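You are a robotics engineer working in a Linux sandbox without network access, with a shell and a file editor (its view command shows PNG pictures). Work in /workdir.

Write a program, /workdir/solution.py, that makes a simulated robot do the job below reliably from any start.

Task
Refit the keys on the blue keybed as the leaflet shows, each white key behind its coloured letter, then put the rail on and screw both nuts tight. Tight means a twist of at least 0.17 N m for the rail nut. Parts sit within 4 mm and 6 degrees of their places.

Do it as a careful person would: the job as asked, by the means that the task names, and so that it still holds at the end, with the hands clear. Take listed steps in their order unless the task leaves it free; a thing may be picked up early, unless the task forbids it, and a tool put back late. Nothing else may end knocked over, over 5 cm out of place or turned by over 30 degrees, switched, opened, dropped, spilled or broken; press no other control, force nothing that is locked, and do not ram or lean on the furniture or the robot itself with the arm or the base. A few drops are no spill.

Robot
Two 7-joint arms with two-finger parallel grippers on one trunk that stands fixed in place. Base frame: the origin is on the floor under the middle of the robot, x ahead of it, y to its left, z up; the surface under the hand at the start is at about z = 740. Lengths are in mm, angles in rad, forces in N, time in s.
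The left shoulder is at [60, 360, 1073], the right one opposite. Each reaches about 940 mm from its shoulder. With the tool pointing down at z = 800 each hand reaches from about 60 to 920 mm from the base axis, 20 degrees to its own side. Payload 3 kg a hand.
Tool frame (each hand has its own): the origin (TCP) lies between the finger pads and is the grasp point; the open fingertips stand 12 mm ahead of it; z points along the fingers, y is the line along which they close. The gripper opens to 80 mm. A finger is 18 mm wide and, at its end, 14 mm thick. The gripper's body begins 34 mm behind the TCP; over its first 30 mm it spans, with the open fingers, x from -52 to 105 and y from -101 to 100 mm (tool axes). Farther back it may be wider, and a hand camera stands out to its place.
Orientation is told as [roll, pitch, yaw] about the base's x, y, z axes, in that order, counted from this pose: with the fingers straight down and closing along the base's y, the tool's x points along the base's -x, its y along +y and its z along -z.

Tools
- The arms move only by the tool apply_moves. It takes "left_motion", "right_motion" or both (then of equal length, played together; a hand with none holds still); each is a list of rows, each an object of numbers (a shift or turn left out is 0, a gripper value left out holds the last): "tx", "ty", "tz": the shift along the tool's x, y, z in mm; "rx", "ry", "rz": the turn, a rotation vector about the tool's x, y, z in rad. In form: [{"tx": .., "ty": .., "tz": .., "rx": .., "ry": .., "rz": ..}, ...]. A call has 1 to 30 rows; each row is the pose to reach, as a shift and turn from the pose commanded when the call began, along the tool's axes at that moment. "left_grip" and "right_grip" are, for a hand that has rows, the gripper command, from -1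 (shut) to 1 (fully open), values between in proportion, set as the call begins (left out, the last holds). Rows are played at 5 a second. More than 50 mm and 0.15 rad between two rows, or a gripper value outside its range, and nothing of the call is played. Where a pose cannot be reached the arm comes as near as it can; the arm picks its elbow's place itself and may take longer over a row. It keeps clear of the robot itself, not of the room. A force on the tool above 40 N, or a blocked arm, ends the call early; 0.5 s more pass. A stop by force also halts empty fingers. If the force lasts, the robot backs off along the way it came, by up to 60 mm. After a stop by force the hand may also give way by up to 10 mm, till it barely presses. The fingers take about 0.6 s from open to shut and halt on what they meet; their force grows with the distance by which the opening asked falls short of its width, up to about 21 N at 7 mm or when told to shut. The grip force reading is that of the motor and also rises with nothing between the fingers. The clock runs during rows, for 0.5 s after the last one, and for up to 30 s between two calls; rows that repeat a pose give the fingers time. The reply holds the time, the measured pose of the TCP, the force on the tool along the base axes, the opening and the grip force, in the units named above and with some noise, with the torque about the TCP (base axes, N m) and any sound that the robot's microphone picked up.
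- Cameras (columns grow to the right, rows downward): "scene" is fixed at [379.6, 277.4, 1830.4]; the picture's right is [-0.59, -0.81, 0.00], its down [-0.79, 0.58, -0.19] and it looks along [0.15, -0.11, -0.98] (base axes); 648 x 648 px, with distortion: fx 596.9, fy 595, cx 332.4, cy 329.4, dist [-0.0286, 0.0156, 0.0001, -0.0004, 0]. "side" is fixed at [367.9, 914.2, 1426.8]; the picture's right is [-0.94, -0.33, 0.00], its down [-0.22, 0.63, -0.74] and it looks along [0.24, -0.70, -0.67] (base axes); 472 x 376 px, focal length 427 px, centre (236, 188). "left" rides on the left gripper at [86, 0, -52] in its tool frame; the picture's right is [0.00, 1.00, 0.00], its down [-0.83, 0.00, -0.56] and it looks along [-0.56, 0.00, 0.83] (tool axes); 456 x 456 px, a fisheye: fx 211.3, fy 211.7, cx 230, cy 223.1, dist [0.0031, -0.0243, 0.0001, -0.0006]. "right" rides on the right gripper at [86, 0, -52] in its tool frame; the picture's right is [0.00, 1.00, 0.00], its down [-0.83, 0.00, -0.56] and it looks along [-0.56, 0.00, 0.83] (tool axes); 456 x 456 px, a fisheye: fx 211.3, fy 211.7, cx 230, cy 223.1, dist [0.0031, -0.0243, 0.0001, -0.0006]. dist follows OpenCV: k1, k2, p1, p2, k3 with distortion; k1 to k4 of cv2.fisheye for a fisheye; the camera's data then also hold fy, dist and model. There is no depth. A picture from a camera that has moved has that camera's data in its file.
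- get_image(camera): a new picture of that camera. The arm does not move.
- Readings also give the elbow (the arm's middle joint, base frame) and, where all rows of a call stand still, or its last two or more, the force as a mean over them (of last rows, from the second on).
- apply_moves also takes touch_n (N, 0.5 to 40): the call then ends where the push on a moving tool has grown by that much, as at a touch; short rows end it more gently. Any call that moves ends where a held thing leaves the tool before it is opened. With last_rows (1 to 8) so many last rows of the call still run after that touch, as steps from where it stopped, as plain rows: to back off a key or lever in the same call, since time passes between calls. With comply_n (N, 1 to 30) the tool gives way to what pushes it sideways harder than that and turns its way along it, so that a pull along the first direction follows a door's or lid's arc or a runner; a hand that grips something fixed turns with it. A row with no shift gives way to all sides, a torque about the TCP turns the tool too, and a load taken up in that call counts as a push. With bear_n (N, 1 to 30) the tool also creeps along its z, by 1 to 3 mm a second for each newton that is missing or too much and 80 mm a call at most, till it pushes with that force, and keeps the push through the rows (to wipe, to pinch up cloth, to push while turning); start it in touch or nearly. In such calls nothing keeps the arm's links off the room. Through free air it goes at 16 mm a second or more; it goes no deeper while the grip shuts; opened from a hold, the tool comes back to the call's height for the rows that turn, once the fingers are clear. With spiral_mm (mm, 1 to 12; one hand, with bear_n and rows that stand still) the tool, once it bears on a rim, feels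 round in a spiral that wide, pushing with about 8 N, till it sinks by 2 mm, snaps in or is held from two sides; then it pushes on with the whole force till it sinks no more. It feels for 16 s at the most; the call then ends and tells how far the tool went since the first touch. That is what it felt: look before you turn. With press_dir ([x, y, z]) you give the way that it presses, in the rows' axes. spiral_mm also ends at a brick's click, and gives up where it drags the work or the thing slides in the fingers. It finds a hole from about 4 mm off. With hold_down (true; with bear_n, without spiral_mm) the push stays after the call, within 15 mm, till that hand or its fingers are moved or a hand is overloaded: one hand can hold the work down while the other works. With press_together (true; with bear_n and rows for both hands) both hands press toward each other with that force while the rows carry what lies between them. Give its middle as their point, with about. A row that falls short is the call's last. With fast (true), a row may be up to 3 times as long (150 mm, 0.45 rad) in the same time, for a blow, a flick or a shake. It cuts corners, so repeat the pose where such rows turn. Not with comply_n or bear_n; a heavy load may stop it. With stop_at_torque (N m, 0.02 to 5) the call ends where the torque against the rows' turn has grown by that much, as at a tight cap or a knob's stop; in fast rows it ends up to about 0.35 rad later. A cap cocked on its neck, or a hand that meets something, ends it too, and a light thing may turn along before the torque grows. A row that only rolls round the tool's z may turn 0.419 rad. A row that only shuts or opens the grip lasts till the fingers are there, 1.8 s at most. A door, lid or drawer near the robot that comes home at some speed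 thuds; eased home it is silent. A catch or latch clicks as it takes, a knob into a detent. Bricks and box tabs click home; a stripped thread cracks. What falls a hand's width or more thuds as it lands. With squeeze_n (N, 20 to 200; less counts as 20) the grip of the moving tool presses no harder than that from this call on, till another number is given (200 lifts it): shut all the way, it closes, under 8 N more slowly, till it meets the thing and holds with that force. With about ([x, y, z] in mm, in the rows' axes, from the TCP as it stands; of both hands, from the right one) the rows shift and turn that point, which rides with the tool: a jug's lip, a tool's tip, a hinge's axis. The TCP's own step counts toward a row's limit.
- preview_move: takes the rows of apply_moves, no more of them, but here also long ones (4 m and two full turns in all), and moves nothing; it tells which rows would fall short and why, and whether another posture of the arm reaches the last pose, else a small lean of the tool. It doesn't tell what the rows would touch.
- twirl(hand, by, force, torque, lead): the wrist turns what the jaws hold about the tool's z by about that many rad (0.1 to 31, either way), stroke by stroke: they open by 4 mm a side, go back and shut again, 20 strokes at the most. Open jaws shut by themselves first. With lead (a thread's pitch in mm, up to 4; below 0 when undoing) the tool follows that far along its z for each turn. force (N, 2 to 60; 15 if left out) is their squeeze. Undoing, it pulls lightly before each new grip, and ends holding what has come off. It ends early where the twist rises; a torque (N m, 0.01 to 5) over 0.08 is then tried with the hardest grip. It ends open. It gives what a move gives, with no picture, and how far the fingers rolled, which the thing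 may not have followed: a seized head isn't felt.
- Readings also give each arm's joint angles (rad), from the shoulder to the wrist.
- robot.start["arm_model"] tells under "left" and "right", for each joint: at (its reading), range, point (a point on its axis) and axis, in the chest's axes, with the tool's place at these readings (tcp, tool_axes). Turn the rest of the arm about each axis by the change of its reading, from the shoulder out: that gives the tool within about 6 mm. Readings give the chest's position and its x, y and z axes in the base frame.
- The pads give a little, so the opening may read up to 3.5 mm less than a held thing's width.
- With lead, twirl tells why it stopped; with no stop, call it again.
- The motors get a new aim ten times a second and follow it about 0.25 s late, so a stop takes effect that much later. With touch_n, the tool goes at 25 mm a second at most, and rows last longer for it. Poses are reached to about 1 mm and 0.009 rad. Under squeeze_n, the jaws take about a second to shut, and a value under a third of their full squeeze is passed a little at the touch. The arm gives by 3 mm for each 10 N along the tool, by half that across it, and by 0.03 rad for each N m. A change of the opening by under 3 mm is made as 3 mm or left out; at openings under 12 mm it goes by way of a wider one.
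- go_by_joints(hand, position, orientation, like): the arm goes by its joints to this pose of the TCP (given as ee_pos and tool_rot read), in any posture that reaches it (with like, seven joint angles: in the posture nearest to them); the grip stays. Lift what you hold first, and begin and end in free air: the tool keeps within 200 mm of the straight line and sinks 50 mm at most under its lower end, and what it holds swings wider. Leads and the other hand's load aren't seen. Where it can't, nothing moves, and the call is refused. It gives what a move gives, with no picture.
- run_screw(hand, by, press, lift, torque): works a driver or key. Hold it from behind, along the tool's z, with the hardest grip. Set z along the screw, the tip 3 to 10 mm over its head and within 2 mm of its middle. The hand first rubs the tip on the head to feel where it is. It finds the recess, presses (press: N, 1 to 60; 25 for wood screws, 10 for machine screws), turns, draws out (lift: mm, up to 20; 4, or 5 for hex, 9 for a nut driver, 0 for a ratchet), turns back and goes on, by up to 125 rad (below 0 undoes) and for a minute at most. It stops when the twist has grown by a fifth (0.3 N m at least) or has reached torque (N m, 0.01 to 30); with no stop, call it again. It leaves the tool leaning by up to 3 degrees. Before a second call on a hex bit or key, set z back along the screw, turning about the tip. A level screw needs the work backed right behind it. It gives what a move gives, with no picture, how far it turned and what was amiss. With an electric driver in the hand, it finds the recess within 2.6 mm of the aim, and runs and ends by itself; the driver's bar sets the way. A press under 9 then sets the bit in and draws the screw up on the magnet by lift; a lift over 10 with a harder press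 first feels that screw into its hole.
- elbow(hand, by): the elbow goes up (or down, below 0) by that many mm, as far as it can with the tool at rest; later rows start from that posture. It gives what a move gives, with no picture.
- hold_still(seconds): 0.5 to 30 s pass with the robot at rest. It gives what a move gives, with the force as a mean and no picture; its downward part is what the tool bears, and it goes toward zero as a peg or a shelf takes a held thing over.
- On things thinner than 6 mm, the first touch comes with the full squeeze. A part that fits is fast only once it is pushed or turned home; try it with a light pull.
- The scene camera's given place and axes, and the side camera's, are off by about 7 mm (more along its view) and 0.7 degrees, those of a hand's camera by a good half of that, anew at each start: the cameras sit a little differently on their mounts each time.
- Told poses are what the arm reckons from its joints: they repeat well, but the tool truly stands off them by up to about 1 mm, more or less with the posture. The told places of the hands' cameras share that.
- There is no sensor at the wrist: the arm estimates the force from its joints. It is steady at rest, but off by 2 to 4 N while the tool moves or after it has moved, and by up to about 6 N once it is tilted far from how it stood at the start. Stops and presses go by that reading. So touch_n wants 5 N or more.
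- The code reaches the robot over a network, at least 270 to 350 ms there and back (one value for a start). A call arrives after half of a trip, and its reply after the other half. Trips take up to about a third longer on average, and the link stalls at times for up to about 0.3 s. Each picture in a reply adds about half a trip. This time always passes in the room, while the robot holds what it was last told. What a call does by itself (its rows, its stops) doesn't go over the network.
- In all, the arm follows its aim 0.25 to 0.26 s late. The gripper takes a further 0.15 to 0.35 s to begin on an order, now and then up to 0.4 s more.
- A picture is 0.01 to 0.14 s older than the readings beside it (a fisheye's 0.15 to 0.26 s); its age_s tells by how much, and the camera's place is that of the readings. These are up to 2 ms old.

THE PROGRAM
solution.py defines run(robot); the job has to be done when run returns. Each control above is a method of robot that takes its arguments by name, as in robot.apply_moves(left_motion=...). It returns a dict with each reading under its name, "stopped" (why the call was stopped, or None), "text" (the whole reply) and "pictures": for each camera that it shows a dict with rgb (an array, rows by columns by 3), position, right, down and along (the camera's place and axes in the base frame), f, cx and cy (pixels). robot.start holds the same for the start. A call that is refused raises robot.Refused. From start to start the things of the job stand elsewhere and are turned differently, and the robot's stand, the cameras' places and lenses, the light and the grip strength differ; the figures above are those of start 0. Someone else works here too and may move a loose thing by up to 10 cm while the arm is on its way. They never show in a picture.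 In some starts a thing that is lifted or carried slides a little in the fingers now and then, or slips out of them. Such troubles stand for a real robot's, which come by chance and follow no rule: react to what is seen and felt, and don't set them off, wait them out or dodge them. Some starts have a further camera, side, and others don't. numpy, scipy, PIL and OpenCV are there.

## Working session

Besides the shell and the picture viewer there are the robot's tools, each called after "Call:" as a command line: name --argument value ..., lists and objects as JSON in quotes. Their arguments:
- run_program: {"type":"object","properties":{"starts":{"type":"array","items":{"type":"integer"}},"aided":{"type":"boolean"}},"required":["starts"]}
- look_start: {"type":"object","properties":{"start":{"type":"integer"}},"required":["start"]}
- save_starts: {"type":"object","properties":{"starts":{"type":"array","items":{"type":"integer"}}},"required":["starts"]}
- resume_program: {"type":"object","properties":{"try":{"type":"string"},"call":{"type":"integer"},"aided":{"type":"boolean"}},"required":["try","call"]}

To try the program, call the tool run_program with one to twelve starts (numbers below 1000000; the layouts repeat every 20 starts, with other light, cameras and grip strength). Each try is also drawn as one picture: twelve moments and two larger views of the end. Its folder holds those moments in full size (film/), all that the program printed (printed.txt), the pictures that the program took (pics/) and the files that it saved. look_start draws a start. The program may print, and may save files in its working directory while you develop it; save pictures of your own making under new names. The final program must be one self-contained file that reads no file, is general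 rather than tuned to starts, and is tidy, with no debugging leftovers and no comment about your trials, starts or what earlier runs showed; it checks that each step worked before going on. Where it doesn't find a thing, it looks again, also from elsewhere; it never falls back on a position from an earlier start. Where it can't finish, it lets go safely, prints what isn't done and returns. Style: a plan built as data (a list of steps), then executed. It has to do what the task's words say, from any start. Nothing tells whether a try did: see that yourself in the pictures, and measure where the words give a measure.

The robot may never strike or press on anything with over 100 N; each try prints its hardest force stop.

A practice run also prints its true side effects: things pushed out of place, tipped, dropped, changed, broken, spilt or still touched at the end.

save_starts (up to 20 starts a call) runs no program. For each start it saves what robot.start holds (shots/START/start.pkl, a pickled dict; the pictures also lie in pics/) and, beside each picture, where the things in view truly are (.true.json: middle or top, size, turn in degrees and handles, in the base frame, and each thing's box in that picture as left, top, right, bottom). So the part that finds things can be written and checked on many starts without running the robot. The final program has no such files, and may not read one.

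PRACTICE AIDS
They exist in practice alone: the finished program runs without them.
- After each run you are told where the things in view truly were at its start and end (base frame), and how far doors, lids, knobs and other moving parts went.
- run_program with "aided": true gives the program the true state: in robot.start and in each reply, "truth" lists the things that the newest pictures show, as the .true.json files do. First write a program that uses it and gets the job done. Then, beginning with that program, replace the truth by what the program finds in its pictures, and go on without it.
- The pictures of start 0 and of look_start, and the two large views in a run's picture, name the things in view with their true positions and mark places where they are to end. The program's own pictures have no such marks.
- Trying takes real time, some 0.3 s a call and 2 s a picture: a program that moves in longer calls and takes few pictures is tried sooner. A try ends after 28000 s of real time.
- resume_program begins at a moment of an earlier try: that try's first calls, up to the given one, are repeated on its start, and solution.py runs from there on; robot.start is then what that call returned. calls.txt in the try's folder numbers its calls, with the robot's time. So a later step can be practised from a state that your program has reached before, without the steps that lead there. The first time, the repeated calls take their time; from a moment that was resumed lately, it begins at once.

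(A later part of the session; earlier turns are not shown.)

```bash
cd /workdir; ls; ls dev; wc -l src/*.py; cat src/a_head.py src/b_shapes.py
```

```text
build.py
dev
pics
runs
shots
solution.py
src
src_011
start0
v
ba.py
ba19.pkl
cam19.pkl
col.pkl
cs.py
fit0.pkl
fit1.pkl
fit13.pkl
fit14.pkl
fit17.pkl
fit7.pkl
geo.py
h.py
lg.sh
mock.py
mont.py
recorder.py
s15.sh
sol.py
t1.py
t10.py
t11.py
t12.py
t13.py
t14.py
t15.py
t16.py
t17.py
t18.py
t19.py
t2.py
t20.py
t21.py
t22.py
t23.py
t24.py
t25.py
t26.py
t27.py
t28.py
t3.py
t4.py
t5.py
t6.py
t7.py
vw.py
when.py
x_capture.py
x_meet.py
xlib.py
   49 src/a_head.py
  248 src/b_shapes.py
  288 src/c_vision.py
  182 src/d_bench.py
  254 src/e_arm.py
  550 src/f_job.py
 1571 total
"""Refit an octave of keys on the keybed, put the rail on and screw both nuts tight.

Every part is a small model of convex bodies. It is found in the pictures by its colours, and its
pose is then fitted to the edges that the hand cameras see. Lengths are in mm, angles in rad.
"""
import functools
import itertools
from collections import namedtuple

import cv2
import numpy as np
from scipy import ndimage
from scipy.spatial import ConvexHull
from scipy.spatial.transform import Rotation


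# ---------------------------------------------------------------- poses

def pose(x=0.0, y=0.0, z=0.0, rx=0.0, ry=0.0, rz=0.0):
    """A 4 x 4 pose from a shift and a rotation vector."""
    matrix = np.eye(4)
    matrix[:3, :3] = cv2.Rodrigues(np.array([rx, ry, rz], float))[0]
    matrix[:3, 3] = x, y, z
    return matrix


def offset(start, end):
    """Shift and rotation vector that lead from one pose to another, along the axes of the first."""
    step = np.linalg.inv(start) @ end
    return np.r_[step[:3, 3], Rotation.from_matrix(step[:3, :3]).as_rotvec()]


def carry(matrix, points):
    return np.asarray(points, float) @ matrix[:3, :3].T + matrix[:3, 3]


def heading(matrix):
    """The turn of a pose about the vertical, read from its y axis."""
    return np.arctan2(-matrix[0, 1], matrix[1, 1])


def unit(vectors):
    return vectors / (np.linalg.norm(vectors, axis=-1, keepdims=True) + 1e-12)


def grid(*axes):
    return np.array(list(itertools.product(*axes)), float)


# ---------------------------------------------------------------- the parts' shapes

# A paint is a band of tints (log red / green, log green / blue) from its palest to its fullest look,
# with the band's half width and the least and most brightness.
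PAINTS = {
    'white': ((0.00, 0.03), (0.06, 0.17), 0.09, 115, 999), 'black': ((0.01, 0.07), (0.07, 0.23), 0.11, 0, 125),
    'bed': ((-0.12, -0.07), (-0.28, -0.28), 0.11, 15, 190), 'felt': ((0.50, 0.00), (1.20, 0.15), 0.22, 10, 160),
    'rail': ((0.27, 0.22), (0.36, 0.36), 0.14, 12, 135), 'brass': ((0.21, 0.82), (0.35, 1.90), 0.20, 12, 999),
    'mat': ((-0.13, 0.27), (-0.32, 0.45), 0.12, 25, 180), 'wood': ((0.20, 0.40), (0.32, 0.62), 0.11, 70, 999),
    'red': ((0.44, 0.14), (1.40, 0.30), 0.15, 30, 190), 'orange': ((0.19, 0.31), (0.85, 1.00), 0.11, 50, 999),
    'yellow': ((0.05, 0.42), (0.25, 1.50), 0.11, 60, 999), 'green': ((-0.13, 0.27), (-0.80, 0.85), 0.12, 30, 999),
    'teal': ((-0.20, 0.10), (-1.10, 0.08), 0.12, 35, 999), 'blue': ((-0.09, -0.09), (-0.60, -0.65), 0.12, 30, 999),
    'purple': ((0.14, -0.12), (0.45, -0.70), 0.12, 30, 999), 'pink': ((0.17, 0.00), (0.58, -0.06), 0.11, 95, 999),
    'hole': ((0.00, 0.00), (0.10, 0.30), 3.00, 0, 150),
}
USUAL_COLOURS = {'mat': (85, 100, 74), 'wood': (188, 148, 92)}  # pictures are balanced to show these


class Body:
    """A convex body of one paint. Cameras find it by the rim of its top face or by its outline."""

    def __init__(self, corners, paint=None, seen_by=None):
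        self.corners, self.paint, self.seen_by = np.array(corners, float), paint, seen_by
        hull = ConvexHull(self.corners)
        self.planes = np.unique(hull.equations.round(5), axis=0)
        self.flat = np.ptp(self.corners[:, 2]) < 0.5
        self.slight = hull.volume < 250  # too small to hide anything
        rows, skin = [], [self.corners]
        for face, (triangle, neighbours) in enumerate(zip(hull.simplices, hull.neighbors)):
            for opposite, other in enumerate(neighbours):
                normals = hull.equations[[face, other], :3]
                start, end = self.corners[np.delete(triangle, opposite)]
                length = np.linalg.norm(end - start)
                if other > face and normals[0] @ normals[1] < 0.9999 and length > 1:
                    count = round(np.sqrt(length) / 1.25)
                    rows += [[start + (end - start) * (i + 0.5) / count, (end - start) / count, *normals]
                             for i in range(count)]
                    skin.append(np.linspace(start, end, int(length / 9) + 2)[1:-1])
        self.edges = np.array(rows)  # the middle of a piece of edge, the piece, and the normals of its two faces
        self.skin = np.vstack(skin)

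    def hides(self, eye, points):
        """Which lines of sight from the eye to the points pass through the body."""
        near = self.planes[:, :3] @ eye + self.planes[:, 3] + 0.3
        far = points @ self.planes[:, :3].T + self.planes[:, 3] + 0.3
        cut = near / (near - far + 1e-9)
        enter = np.where(near > 0, np.where(far < 0, cut, 2), 0).max(axis=1)
        leave = np.where((near <= 0) & (far > 0), cut, 1).min(axis=1)
        return enter < leave


def outside(planes, points):
    """How far points lie outside a convex body; below zero within it."""
    return (points @ planes[:, :3].T + planes[:, 3]).max(axis=-1)


def block(x, y, z, paint=None, seen_by=None):
    return Body(grid(x, y, z), paint, seen_by)


def disc(x, y, radius, z, paint=None, seen_by=None, sides=16):
    turns = np.arange(sides) * 2 * np.pi / sides
    return Body([(x + radius * np.cos(t), y + radius * np.sin(t), h) for t in turns for h in z], paint, seen_by)


def around(middle, size):
    return middle - size / 2, middle + size / 2


class Shape:
    """Bodies in a frame whose origin lies in the middle of the part's underside."""

    def __init__(self, kind, bodies):
        self.kind, self.bodies = kind, bodies
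        self.sweep = {'nut': 0.01, 'rail': np.pi}.get(kind, 2 * np.pi)  # a further turn shows nothing new
        self.solid = [body for body in bodies if not body.flat]
        self.plain = self.solid if kind in ('black', 'nut') else []  # where these overlap in a picture, no edge shows
        self.corners = np.vstack([body.corners for body in bodies])
        self.skin = np.vstack([body.skin for body in self.solid])
        edges, owners = [], []
        for body in bodies:
            if body.seen_by:
                beyond = body.edges[:, 0] + 0.1 * (body.edges[:, 2] + body.edges[:, 3])
                joined = np.zeros(len(beyond), bool)
                for other in self.solid:
                    if other is not body and other.paint == body.paint:
                        joined |= outside(other.planes, beyond) < 0.15
                edges += list(body.edges[~joined])
                owners += [body] * int((~joined).sum())
        self.edges = np.array(edges)
        self.paints = np.array([body.paint for body in owners])
        self.by_top = np.array([body.seen_by == 'top' for body in owners])
        self.on_flat = np.array([body.flat for body in owners])


PIN_X = [-86.95 + 14.1 * i for i in range(5)] + [-16.79 + 13.43 * i for i in range(7)] + [82.25]
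WHITE_NOTES = {'C': (0, 'red'), 'D': (2, 'orange'), 'E': (4, 'yellow'), 'F': (5, 'green'),
               'G': (7, 'teal'), 'A': (9, 'blue'), 'B': (11, 'purple'), 'high C': (12, 'pink')}
DOTS = [paint for _, paint in WHITE_NOTES.values()]
BLACK_NOTES = {'C sharp': 1, 'D sharp': 3, 'F sharp': 6, 'G sharp': 8, 'A sharp': 10}
LETTER_X = {note: (i - 3.5) * 23.5 for i, note in enumerate(WHITE_NOTES)}
STUD_X, STUD_Y, STUD_TOP, RAIL_TOP, POST_TOP, KEY_REST = 108.0, 82.0, 83.0, 71.0, 59.0, 27.0
THREAD_LENGTH, THREAD_PITCH = 6.0, 1.0


def bed_shape():
    bodies = [block((-119.5, 119.5), (-107.5, 107.5), (6, 18.7), 'bed', 'top'),
              block((-97, 97), (-80.1, -68.2), (19.6, 19.8), 'felt', 'top'),
              block((-97, 97), (87, 96.6), (18.7, 27), 'felt')]
    bodies += [disc(LETTER_X[note], -96.2, 8.2, (18.7, 18.8), paint, 'top', 12)
               for note, (_, paint) in WHITE_NOTES.items()]
    for i, x in enumerate(PIN_X):
        y = 9.8 if i in BLACK_NOTES.values() else -18.2
        bodies += [block(around(x, 11), around(y, 9), (18.7, KEY_REST), 'felt', 'outline'),
                   block(around(x, 2.5), around(y, 2.5), (KEY_REST, 41)),
                   block(around(x, 2.5), around(STUD_Y, 2.5), (18.7, 46))]
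    for x in (-STUD_X, STUD_X):
        bodies += [block(around(x, 20), around(STUD_Y, 40), (18.7, POST_TOP), 'bed', 'top'),
                   disc(x, STUD_Y, 3, (POST_TOP, STUD_TOP), sides=6)]
    return Shape('bed', bodies)


def white_shape(note):
    pin, paint = WHITE_NOTES[note]
    tail = PIN_X[pin] - LETTER_X[note]
    width = 22.5 if pin == 12 else 13.1 if pin < 5 else 12.4
    return Shape('white', [block(around(tail, width), (-40, 90), (0, 20), 'white', 'top'),
                           block(around(0, 22.5), (-90, -40), (0, 20), 'white', 'top'),
                           disc(0, -73, 8.1, (20, 20.1), paint, 'top'),
                           block(around(tail, 4), around(75, 7), (20, 20.1), 'hole', 'top')])


def black_shape():
    front = np.vstack([grid((-6, 6), (-64, 23), (0, 20)), grid((-4.7, 4.7), (-57, 22.9), (30.6,))])
    return Shape('black', [Body(front, 'black', 'outline'), block((-6, 6), (23, 64), (0, 20), 'black', 'outline'),
                           block(around(0, 4), around(49, 7), (20, 20.1), 'hole', 'top')])


def rail_shape():
    return Shape('rail', [block((-16, 16), (-120, 120), (0, 12), 'rail', 'outline')]
                 + [disc(0, y, 3.8, (12, 12.1), 'hole', 'top', 12) for y in (-STUD_X, STUD_X)])


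def nut_shape():
    return Shape('nut', [disc(0, 0, 12.3, (5.5, 14), 'brass', 'outline', 24),
                         disc(0, 0, 7, (0, 5.5), 'brass', 'outline'), disc(0, 0, 3, (14, 14.1), 'hole', 'top', 10)])


def leaflet_shape():
    """An A3 board that leans back on its stand, away from the middle of its foot along x."""
    board = carry(pose(ry=-np.pi / 3), grid((0, 297), (-210, 210), (-1, 0)))
    return Shape('leaflet', [Body(board, 'white', 'outline'), Body(np.vstack([board, board * (1, 1, 0)]))])


@functools.lru_cache
def finger_shape(opening):
    """Both fingers in the tool's frame."""
    bodies = []
    for side in (-1, 1):
        inner = opening / 2
        bodies += [block((-9, 9), side * (inner + np.array([0, 14])), (-10, 12)),
                   Body(np.vstack([grid((-10, 10), side * (inner + np.array([0, 15])), (-10,)),
                                   grid((-11, 11), side * (inner + np.array([4, 30])), (-26, -36))]))]
    return Shape('fingers', bodies)


@functools.lru_cache
def hand_shape(opening):
    """Fingers, gripper body, camera and wrist in the tool's frame."""
    return Shape('hand', finger_shape(opening).bodies + [block((-52, 52), (-101, 101), (-100, -34)),
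                                                         block((52, 105), (-35, 35), (-100, -34)),
                                                         block((-55, 55), (-55, 55), (-260, -100))])


class Thing:
    """A shape at a pose in the base frame. Parts that sit on the bed ride with it."""

    def __init__(self, shape, place):
        self.shape, self.place, self.riders = shape, place, []
        self.match = self.evidence = 0.0

    def members(self):
        """Its own shape and those of its riders, each with its pose in the base frame."""
        return [(self.shape, self.place)] + [(shape, self.place @ seat) for shape, seat in self.riders]

    def skin(self):
        return np.vstack([carry(place, shape.skin) for shape, place in self.members()])


def twins(shape, place):
    """The poses in which a part looks and fits the same."""
    count = {'nut': 12, 'rail': 2}.get(shape.kind, 1)
    return [place @ pose(rz=2 * np.pi * i / count) for i in range(count)]


class Solids:
    """The bodies of some things in the base frame, to test for room."""

    def __init__(self, things):
        self.bodies = [(body.planes @ np.linalg.inv(place), carry(place, body.skin))
                       for thing in things for shape, place in thing.members() for body in shape.solid]
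        self.low = np.array([skin.min(axis=0) for _, skin in self.bodies])
        self.high = np.array([skin.max(axis=0) for _, skin in self.bodies])

    def near(self, low, high, within):
        apart = np.maximum(self.low - high, low - self.high).max(axis=1)
        return [self.bodies[i] for i in np.flatnonzero(apart < within)]

    def distance(self, points, within=25.0):
        rooms = [outside(planes, points) for planes, _ in self.near(points.min(axis=0), points.max(axis=0), within)]
        return np.min(rooms + [np.full(len(points), within)], axis=0)

    def gap(self, thing, within=20.0):
        """The least room between a thing and these bodies, below zero where they overlap."""
        other = Solids([thing])
        for (planes, skin), low, high in zip(other.bodies, other.low, other.high):
            for own_planes, own_skin in self.near(low, high, max(within, 0)):
                within = min(within, outside(own_planes, skin).min(), outside(planes, own_skin).min())
        return within

    def lift(self, points, margin):
        """By how much the points have to rise, to be over all of these bodies by a margin."""
        needs = [-np.inf]
        for (planes, _), low, high in zip(self.bodies, self.low - margin, self.high + margin):
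            over = points[((points[:, :2] > low[:2]) & (points[:, :2] < high[:2])).all(axis=1)]
            upward = planes[:, 2] > -1e-6
            slope = np.where(upward, np.maximum(planes[:, 2], 1e-6), planes[:, 2])
            ways = (margin - over @ planes[:, :3].T - planes[:, 3]) / slope
            top, bottom = ways[:, upward].min(axis=1), ways[:, ~upward].max(axis=1)
            needs.append(top[top > bottom].max(initial=-np.inf))
        return max(needs)


BED, BLACK, RAIL, NUT, LEAFLET = bed_shape(), black_shape(), rail_shape(), nut_shape(), leaflet_shape()
SWEPT = Shape('swept', [disc(0, 0, 114, (-100, -34), sides=24)])  # the room that a twirling hand takes

# Each part's shape and its seat in the bed's frame: x runs up the scale, y to the back.
# A nut's seat is where it rests before it is screwed down.
Part = namedtuple('Part', 'shape seat')
PARTS = {
    **{note: Part(white_shape(note), pose(LETTER_X[note], 6.8, KEY_REST)) for note in WHITE_NOTES},
    **{note: Part(BLACK, pose(PIN_X[pin], 32.8, KEY_REST)) for note, pin in BLACK_NOTES.items()},
    'rail': Part(RAIL, pose(0, STUD_Y, POST_TOP, rz=np.pi / 2)),
    'left nut': Part(NUT, pose(-STUD_X, STUD_Y, RAIL_TOP + THREAD_LENGTH)),
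    'right nut': Part(NUT, pose(STUD_X, STUD_Y, RAIL_TOP + THREAD_LENGTH)),
}
```

```bash
cd /workdir; cat src/c_vision.py
```

```text
# ---------------------------------------------------------------- seeing

SIGHT = 340.0  # beyond this a hand camera shows too little of an edge
Marks = namedtuple('Marks', 'points pixels normals scale weights paints by_top')


def sample(image, pixels):
    pixels = pixels.astype(np.float32)
    return cv2.remap(image, pixels[..., 0], pixels[..., 1], cv2.INTER_LINEAR)


def likeness(rgb, paint):
    """How well colours agree with a paint, from 0 to 1."""
    pale, full, width, dark, bright = PAINTS[paint]
    band = np.subtract(full, pale)
    tint = -np.diff(np.log(rgb + 6), axis=-1) - pale
    off = ((tint - np.clip(tint @ band / (band @ band), 0, 1)[..., None] * band) ** 2).sum(axis=-1) / width ** 2
    level = rgb.mean(axis=-1) + 1
    agree = 1 / ((1 + off ** 3) * (1 + (dark / level) ** 6) * (1 + (level / bright) ** 6))
    return np.maximum(agree, 1 / (1 + (level / 45) ** 4)) if paint == 'black' else agree


class Camera:
    """What is known of a camera's colours and of the way that it sits on its mount."""

    def __init__(self):
        self.gain, self.error = np.ones(3, np.float32), np.zeros(6)
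        self.doubt = np.r_[[3.0] * 3, [0.007] * 3]

    def balance(self, views):
        """Take the brightness and the colour cast out of its pictures, going by the mats and the table."""
        views = [view for view in views if view.camera is self]
        for _ in range(2):
            colours = np.vstack([view.rgb[30:-130:3, 60:-60:3].reshape(-1, 3) for view in views])
            patches = {paint: colours[likeness(colours, paint) > 0.3] for paint in USUAL_COLOURS}
            gains = [USUAL_COLOURS[paint] / np.median(patch, axis=0) for paint, patch in patches.items() if len(patch)]
            gain = np.float32(np.mean(gains or [1], axis=0))
            self.gain *= gain
            for view in views:
                view.rgb, view.maps = view.rgb * gain, {}


class View:
    def __init__(self, picture, camera, tool=None, opening=0.0):
        self.camera, self.tool, self.jitter, self.maps = camera, tool, np.zeros(6), {}
        self.rgb = picture['rgb'] * camera.gain
        self.told = np.eye(4)
        left, _, right = np.linalg.svd(np.array([picture['right'], picture['down'], picture['along']], float).T)
        self.told[:3, :3], self.told[:3, 3] = left @ right, picture['position']
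        self.focal = np.array([picture['f'], picture.get('fy', picture['f'])])
        self.centre = np.array([picture['cx'], picture['cy']])
        self.dist = np.array(picture.get('dist', np.zeros(5)), float)
        self.fisheye = picture.get('model') == 'fisheye'
        self.fingers = [] if tool is None else [(finger_shape(round(opening)), tool)]

    @property
    def place(self):
        return self.told @ pose(*(self.camera.error + self.jitter))

    def lens(self, rays):
        radius = np.hypot(rays[..., 0], rays[..., 1]) + 1e-9
        k = self.dist
        if self.fisheye:
            bent = np.minimum(np.arctan2(radius, rays[..., 2]), 1.4)
            bent = bent * np.polyval([k[3], k[2], k[1], k[0], 1], bent ** 2)
        else:
            bent = np.minimum(radius / np.maximum(rays[..., 2], 1), 1.5)
            bent = bent * np.polyval([k[4], k[1], k[0], 1], bent ** 2)
        return self.centre + self.focal * rays[..., :2] * (bent / radius)[..., None]

    def project(self, points):
        return self.lens(carry(np.linalg.inv(self.place), points))

    def slopes(self, points):
        """How far each point moves in the picture for each mm along the base axes (n x 2 x 3)."""
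        return (self.project(points[:, None] + 0.05 * np.eye(3)) - self.project(points)[:, None]).swapaxes(1, 2) / 0.05

    def shows(self, points, things=()):
        """Which points lie in the picture and are hidden neither by the hand nor by the things."""
        pixels, eye = self.project(points), self.place[:3, 3]
        size = np.array(self.rgb.shape[1::-1])
        shown = ((pixels > 4) & (pixels < size - 5)).all(axis=1)
        if self.tool is not None:
            rays = (points - eye) @ self.tool[:3, :3]
            shown &= np.linalg.norm(pixels - size / 2, axis=1) < size[0] / 2 - 7
            shown &= np.arctan2(-rays[:, 0], rays[:, 2]) < 1.34
        for shape, place in self.fingers + [member for thing in things for member in thing.members()]:
            inward = np.linalg.inv(place)
            for body in shape.solid:
                if not body.slight:
                    shown[shown] = ~body.hides(carry(inward, eye), carry(inward, points[shown]))
        return shown

    def paint_map(self, paint):
        if paint not in self.maps:
            self.maps[paint] = likeness(cv2.GaussianBlur(self.rgb, (0, 0), 0.8), paint).astype(np.float32)
        return self.maps[paint]

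    def marks(self, thing, others):
        """The points on a thing's edges that this picture should show, with their outward normals."""
        parts, eye = [], self.place[:3, 3]
        for shape, place in thing.members():
            edges = shape.edges @ place[:3, :3].T
            edges[:, 0] += place[:3, 3]
            facing = np.einsum('nfk,nk->nf', edges[:, 2:], unit(eye - edges[:, 0]))
            upward = np.where(shape.on_flat[:, None], shape.edges[:, 2:, 2], edges[:, 2:, 2]) > 0.72
            inner = np.where(shape.by_top[:, None], upward, facing > 0)
            use = (inner.sum(axis=1) == 1) & ((facing * inner).sum(axis=1) > 0.12 * shape.by_top)
            outward = np.einsum('nfk,nf->nk', edges[:, 2:], np.where(shape.by_top[:, None], ~inner, True) * 1.0)
            behind = edges[:, 0] + unit(outward) + 60 * unit(edges[:, 0] - eye)
            for body in shape.plain:
                use &= shape.by_top | ~body.hides(*(carry(np.linalg.inv(place), end) for end in (eye, behind)))
            parts.append((edges[use, 0], edges[use, 1], outward[use], shape.paints[use], shape.by_top[use]))
        points, along, outward, paints, by_top = map(np.concatenate, zip(*parts))
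        shown = np.linalg.norm(points - eye, axis=1) < (SIGHT if self.fisheye else np.inf)
        shown[shown] = self.shows(points[shown], [thing] + [other for other in others if other is not thing])
        points, slopes = points[shown], self.slopes(points[shown])
        along, outward = (np.einsum('nij,nj->ni', slopes, way[shown]) for way in (along, outward))
        normals = unit(along[:, ::-1] * [1, -1])
        normals *= np.sign((normals * outward).sum(axis=1))[:, None]
        scale = np.maximum(1, 0.6 * self.focal[0] / np.linalg.norm(points - eye, axis=1))
        weights = np.minimum(1, np.linalg.norm(along, axis=1) / 5)
        return Marks(points, self.project(points), normals, scale, weights, paints[shown], by_top[shown])

    def find_edges(self, marks, reach):
        """For each mark the pixel of the nearest fitting edge along its normal, and how sure that is."""
        steps = np.arange(-reach - 3, reach + 3.1, 0.5)
        across = marks.normals * marks.scale[:, None]
        line = marks.pixels[:, None] + across[:, None] * steps[:, None]
        colours = np.mean([sample(self.rgb, line + k * across[:, None, ::-1] * [1, -1]) for k in (-1, 0, 1)], axis=0)
        slope = np.linalg.norm(ndimage.gaussian_filter1d(colours, 1.2, axis=1, order=1), axis=2)
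        colours = ndimage.uniform_filter1d(colours, 3, axis=1)
        agree = np.zeros(colours.shape[:2])
        for paint in set(marks.paints):
            agree[marks.paints == paint] = likeness(colours[marks.paints == paint], paint)
        inside, outside, middle = np.s_[:, 1:-9], np.s_[:, 9:-1], np.s_[:, 5:-5]
        level = np.log(colours.mean(axis=2) + 10)
        lighter_inside = np.where(np.isin(marks.paints, ('black', 'hole')), -1, marks.by_top)[:, None]
        shading = np.clip(4 * lighter_inside * (level[:, 2:-8] - level[:, 8:-2]), 0, 1)
        worth = np.maximum(agree[inside] - agree[outside], agree[inside] * shading)
        before, peak, after = slope[:, 4:-6], slope[middle], slope[:, 6:-4]
        worth *= (peak >= before) & (peak > after)
        worth *= peak / (peak + 1.0)
        rows = np.arange(len(worth))
        best = rows, (worth / (1 + (steps[5:-5] / reach) ** 2)).argmax(axis=1)
        bend = np.minimum(before[best] - 2 * peak[best] + after[best], -1e-6)
        found = steps[5:-5][best[1]] + np.clip(0.25 * (before[best] - after[best]) / bend, -0.25, 0.25)
        return marks.pixels + across * found[:, None], np.clip((worth[best] - 0.1) / 0.3, 0, 1)


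def levers(slopes, points, place):
    """How the pixels follow a shift and turn along the axes of a pose, from their slopes in the base frame."""
    arms = (points - place[:3, 3]).reshape(slopes.shape[:1] + (1,) * (slopes.ndim - 2) + (3,))
    return np.concatenate([slopes @ place[:3, :3], np.cross(arms, slopes) @ place[:3, :3]], axis=-1)


def snap(thing, views, others, doubt):
    """Coarse fit: try many poses within the doubt, and keep the one that has the paint inside the edges."""
    random = np.random.default_rng(0)
    for shrink, gap in ((1.0, 3.5), (0.5, 2.5), (0.25, 2.0)):
        tries = random.normal(size=(700, 6)) * doubt * shrink * random.uniform(0.3, 1, (700, 1))
        tries[0] = 0
        score = np.zeros(len(tries))
        for view in views:
            marks = view.marks(thing, others)
            moves = levers(view.slopes(marks.points), marks.points, thing.place)
            for paint in set(marks.paints):
                pick = np.flatnonzero(marks.paints == paint)
                pick = pick[::1 + len(pick) // 80]
                pixels = marks.pixels[pick] + (moves[pick] @ tries.T).transpose(2, 0, 1)
                across = marks.normals[pick] * marks.scale[pick, None] * gap
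                image = view.paint_map(paint)
                score += (sample(image, pixels - across) - sample(image, pixels + across)).sum(axis=1)
        thing.place = thing.place @ pose(*tries[score.argmax()])


def fit(things, views, others, doubts, jitter=False, calibrate=False, reaches=(4, 2.5, 1.5)):
    """Fine fit: move the things, within their doubts, till their edges lie on those in the pictures.

    With jitter each picture may be a little off its told place; with calibrate the cameras' mounts
    are fitted too. Each thing's match becomes the share of its edges that were found in place,
    and its evidence the amount by which these outweigh the others.
    """
    cameras = list({view.camera: None for view in views})
    unknowns = things + views + cameras
    columns = {unknown: slice(6 * i, 6 * i + 6) for i, unknown in enumerate(unknowns)}
    sigma = np.concatenate(list(doubts) + [np.r_[[0.3] * 3, [0.001] * 3] * jitter] * len(views)
                           + [camera.doubt * calibrate for camera in cameras])
    first = [thing.place for thing in things] + [view.jitter for view in views] + [c.error for c in cameras]
    change = np.zeros(len(sigma))
    for reach in reaches:
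        seen = [(thing, view, view.marks(thing, things + others)) for thing in things for view in views]
        seen = [(thing, view, marks, carry(np.linalg.inv(thing.place), marks.points), *view.find_edges(marks, reach))
                for thing, view, marks in seen if len(marks.points)]
        for _ in range(3):
            normal, gradient = np.eye(len(sigma)), change.copy()
            hits = {thing: np.zeros(2) for thing in things}
            for thing, view, marks, own, found, sure in seen:
                points = carry(thing.place, own)
                across = marks.normals / marks.scale[:, None]
                miss = ((view.project(points) - found) * across).sum(axis=1)
                slopes = np.einsum('ni,nij->nj', across, view.slopes(points))
                by_camera = -levers(slopes, points, view.place)
                where = np.r_[columns[thing], columns[view], columns[view.camera]]
                rows = np.hstack([levers(slopes, points, thing.place), by_camera, by_camera]) * sigma[where]
                weight = marks.weights * sure / (1 + (miss / (0.5 * reach)) ** 2) ** 2 / 0.5 ** 2
                normal[np.ix_(where, where)] += rows.T @ (rows * weight[:, None])
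                gradient[where] += rows.T @ (weight * miss)
                hits[thing] += marks.weights @ (sure * (np.abs(miss) < 1.0)), marks.weights.sum()
            change -= np.linalg.solve(normal, gradient)
            for unknown, start in zip(unknowns, first):
                step = (change * sigma)[columns[unknown]]
                if unknown in things:
                    unknown.place = start @ pose(*step)
                elif unknown in views:
                    unknown.jitter = start + step
                else:
                    unknown.error = start + step
    for thing in things:
        found, sought = hits[thing]
        thing.match, thing.evidence = found / (sought + 1), found - sought / 2


class TopView:
    """The pictures laid onto level planes, to look for the parts by their paints."""
    CELL = 2.5

    def __init__(self, views, low, high):
        self.views, self.looks, self.maps = views, {}, {}
        self.xs, self.ys = (np.arange(a, b, self.CELL) for a, b in zip(low, high))

    def paint_map(self, paint, height):
        height = 5 * round(height / 5)
        if height not in self.looks:
            points = np.stack(np.meshgrid(self.xs, self.ys, [height]), axis=-1)[:, :, 0]
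            self.looks[height] = []
            for view in self.views:
                rays = view.place[:3, 3] - points
                weight = unit(rays)[..., 2] ** 6 / np.abs(rays[..., 2]) ** 2
                shown = unit(rays)[..., 2] > 0.45
                shown[shown] = view.shows(points[shown])
                self.looks[height].append((view, view.project(points), weight * shown))
        if (paint, height) not in self.maps:
            looks = self.looks[height]
            total = sum(weight * sample(view.paint_map(paint), pixels) for view, pixels, weight in looks)
            self.maps[paint, height] = np.float32(total / (sum(look[2] for look in looks) + 1e-12))
        return self.maps[paint, height]

    def paint_at(self, paint, points):
        cells = (points[None, :, :2] - (self.xs[0], self.ys[0])) / self.CELL
        return sample(self.paint_map(paint, points[0, 2]), cells)[0]

    def stencils(self, members, turn):
        """For each paint that shows from above: its height and a filter that answers to it."""
        tops = [(body, carry(pose(rz=turn) @ place, body.corners)) for shape, place in members for body in shape.bodies
                if body.paint not in (None, 'hole') and (not body.flat or place[2, 2] > 0.7)]
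        tops.sort(key=lambda top: top[1][:, 2].max())
        half = int(max(np.abs(corners[:, :2]).max() for _, corners in tops) / self.CELL) + 6
        canvas = np.zeros((2 * (2 * half + 1),) * 2, np.uint8)
        heights = {}
        for body, corners in tops:
            heights.setdefault(body.paint, corners[:, 2].max())
            outline = cv2.convexHull(np.int32((corners[:, :2] * 2 / self.CELL + 2 * half + 0.5) * 16))
            cv2.fillConvexPoly(canvas, outline, list(heights).index(body.paint) + 1, shift=4)
        for number, (paint, height) in enumerate(heights.items(), 1):
            inside = cv2.resize(np.float32(canvas == number), None, fx=0.5, fy=0.5, interpolation=cv2.INTER_AREA)
            ring = cv2.dilate(inside, np.ones((11, 11))) - cv2.dilate(inside, np.ones((3, 3)))
            if paint in DOTS:
                ring *= cv2.resize(np.float32(canvas > 0), None, fx=0.5, fy=0.5, interpolation=cv2.INTER_AREA)
            if inside.any():
                yield paint, height, inside / inside.sum() - ring / ring.sum()

    def search(self, thing, count):
        """The likeliest poses of a thing that is slid and turned on the level at which it lies."""
        rest = pose(*-thing.place[:2, 3]) @ thing.place
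        members = [(shape, pose(*-thing.place[:2, 3]) @ place) for shape, place in thing.members()]
        turns = np.arange(0, thing.shape.sweep, np.pi / 36)
        scores = np.array([np.mean([np.sqrt(np.maximum(cv2.filter2D(self.paint_map(paint, height), -1, stencil), 0))
                                    for paint, height, stencil in self.stencils(members, turn)], axis=0) ** 2
                           for turn in turns])
        best = scores.max(axis=0)
        peaks = np.argwhere((best == ndimage.maximum_filter(best, 13)) & (best > 0.1))
        peaks = sorted(map(tuple, peaks), key=lambda peak: -best[peak])[:count]
        self.last = [best[p] for p in peaks]  #D
        return [pose(self.xs[column], self.ys[row], rz=turns[scores[:, row, column].argmax()]) @ rest
                for row, column in peaks]
```

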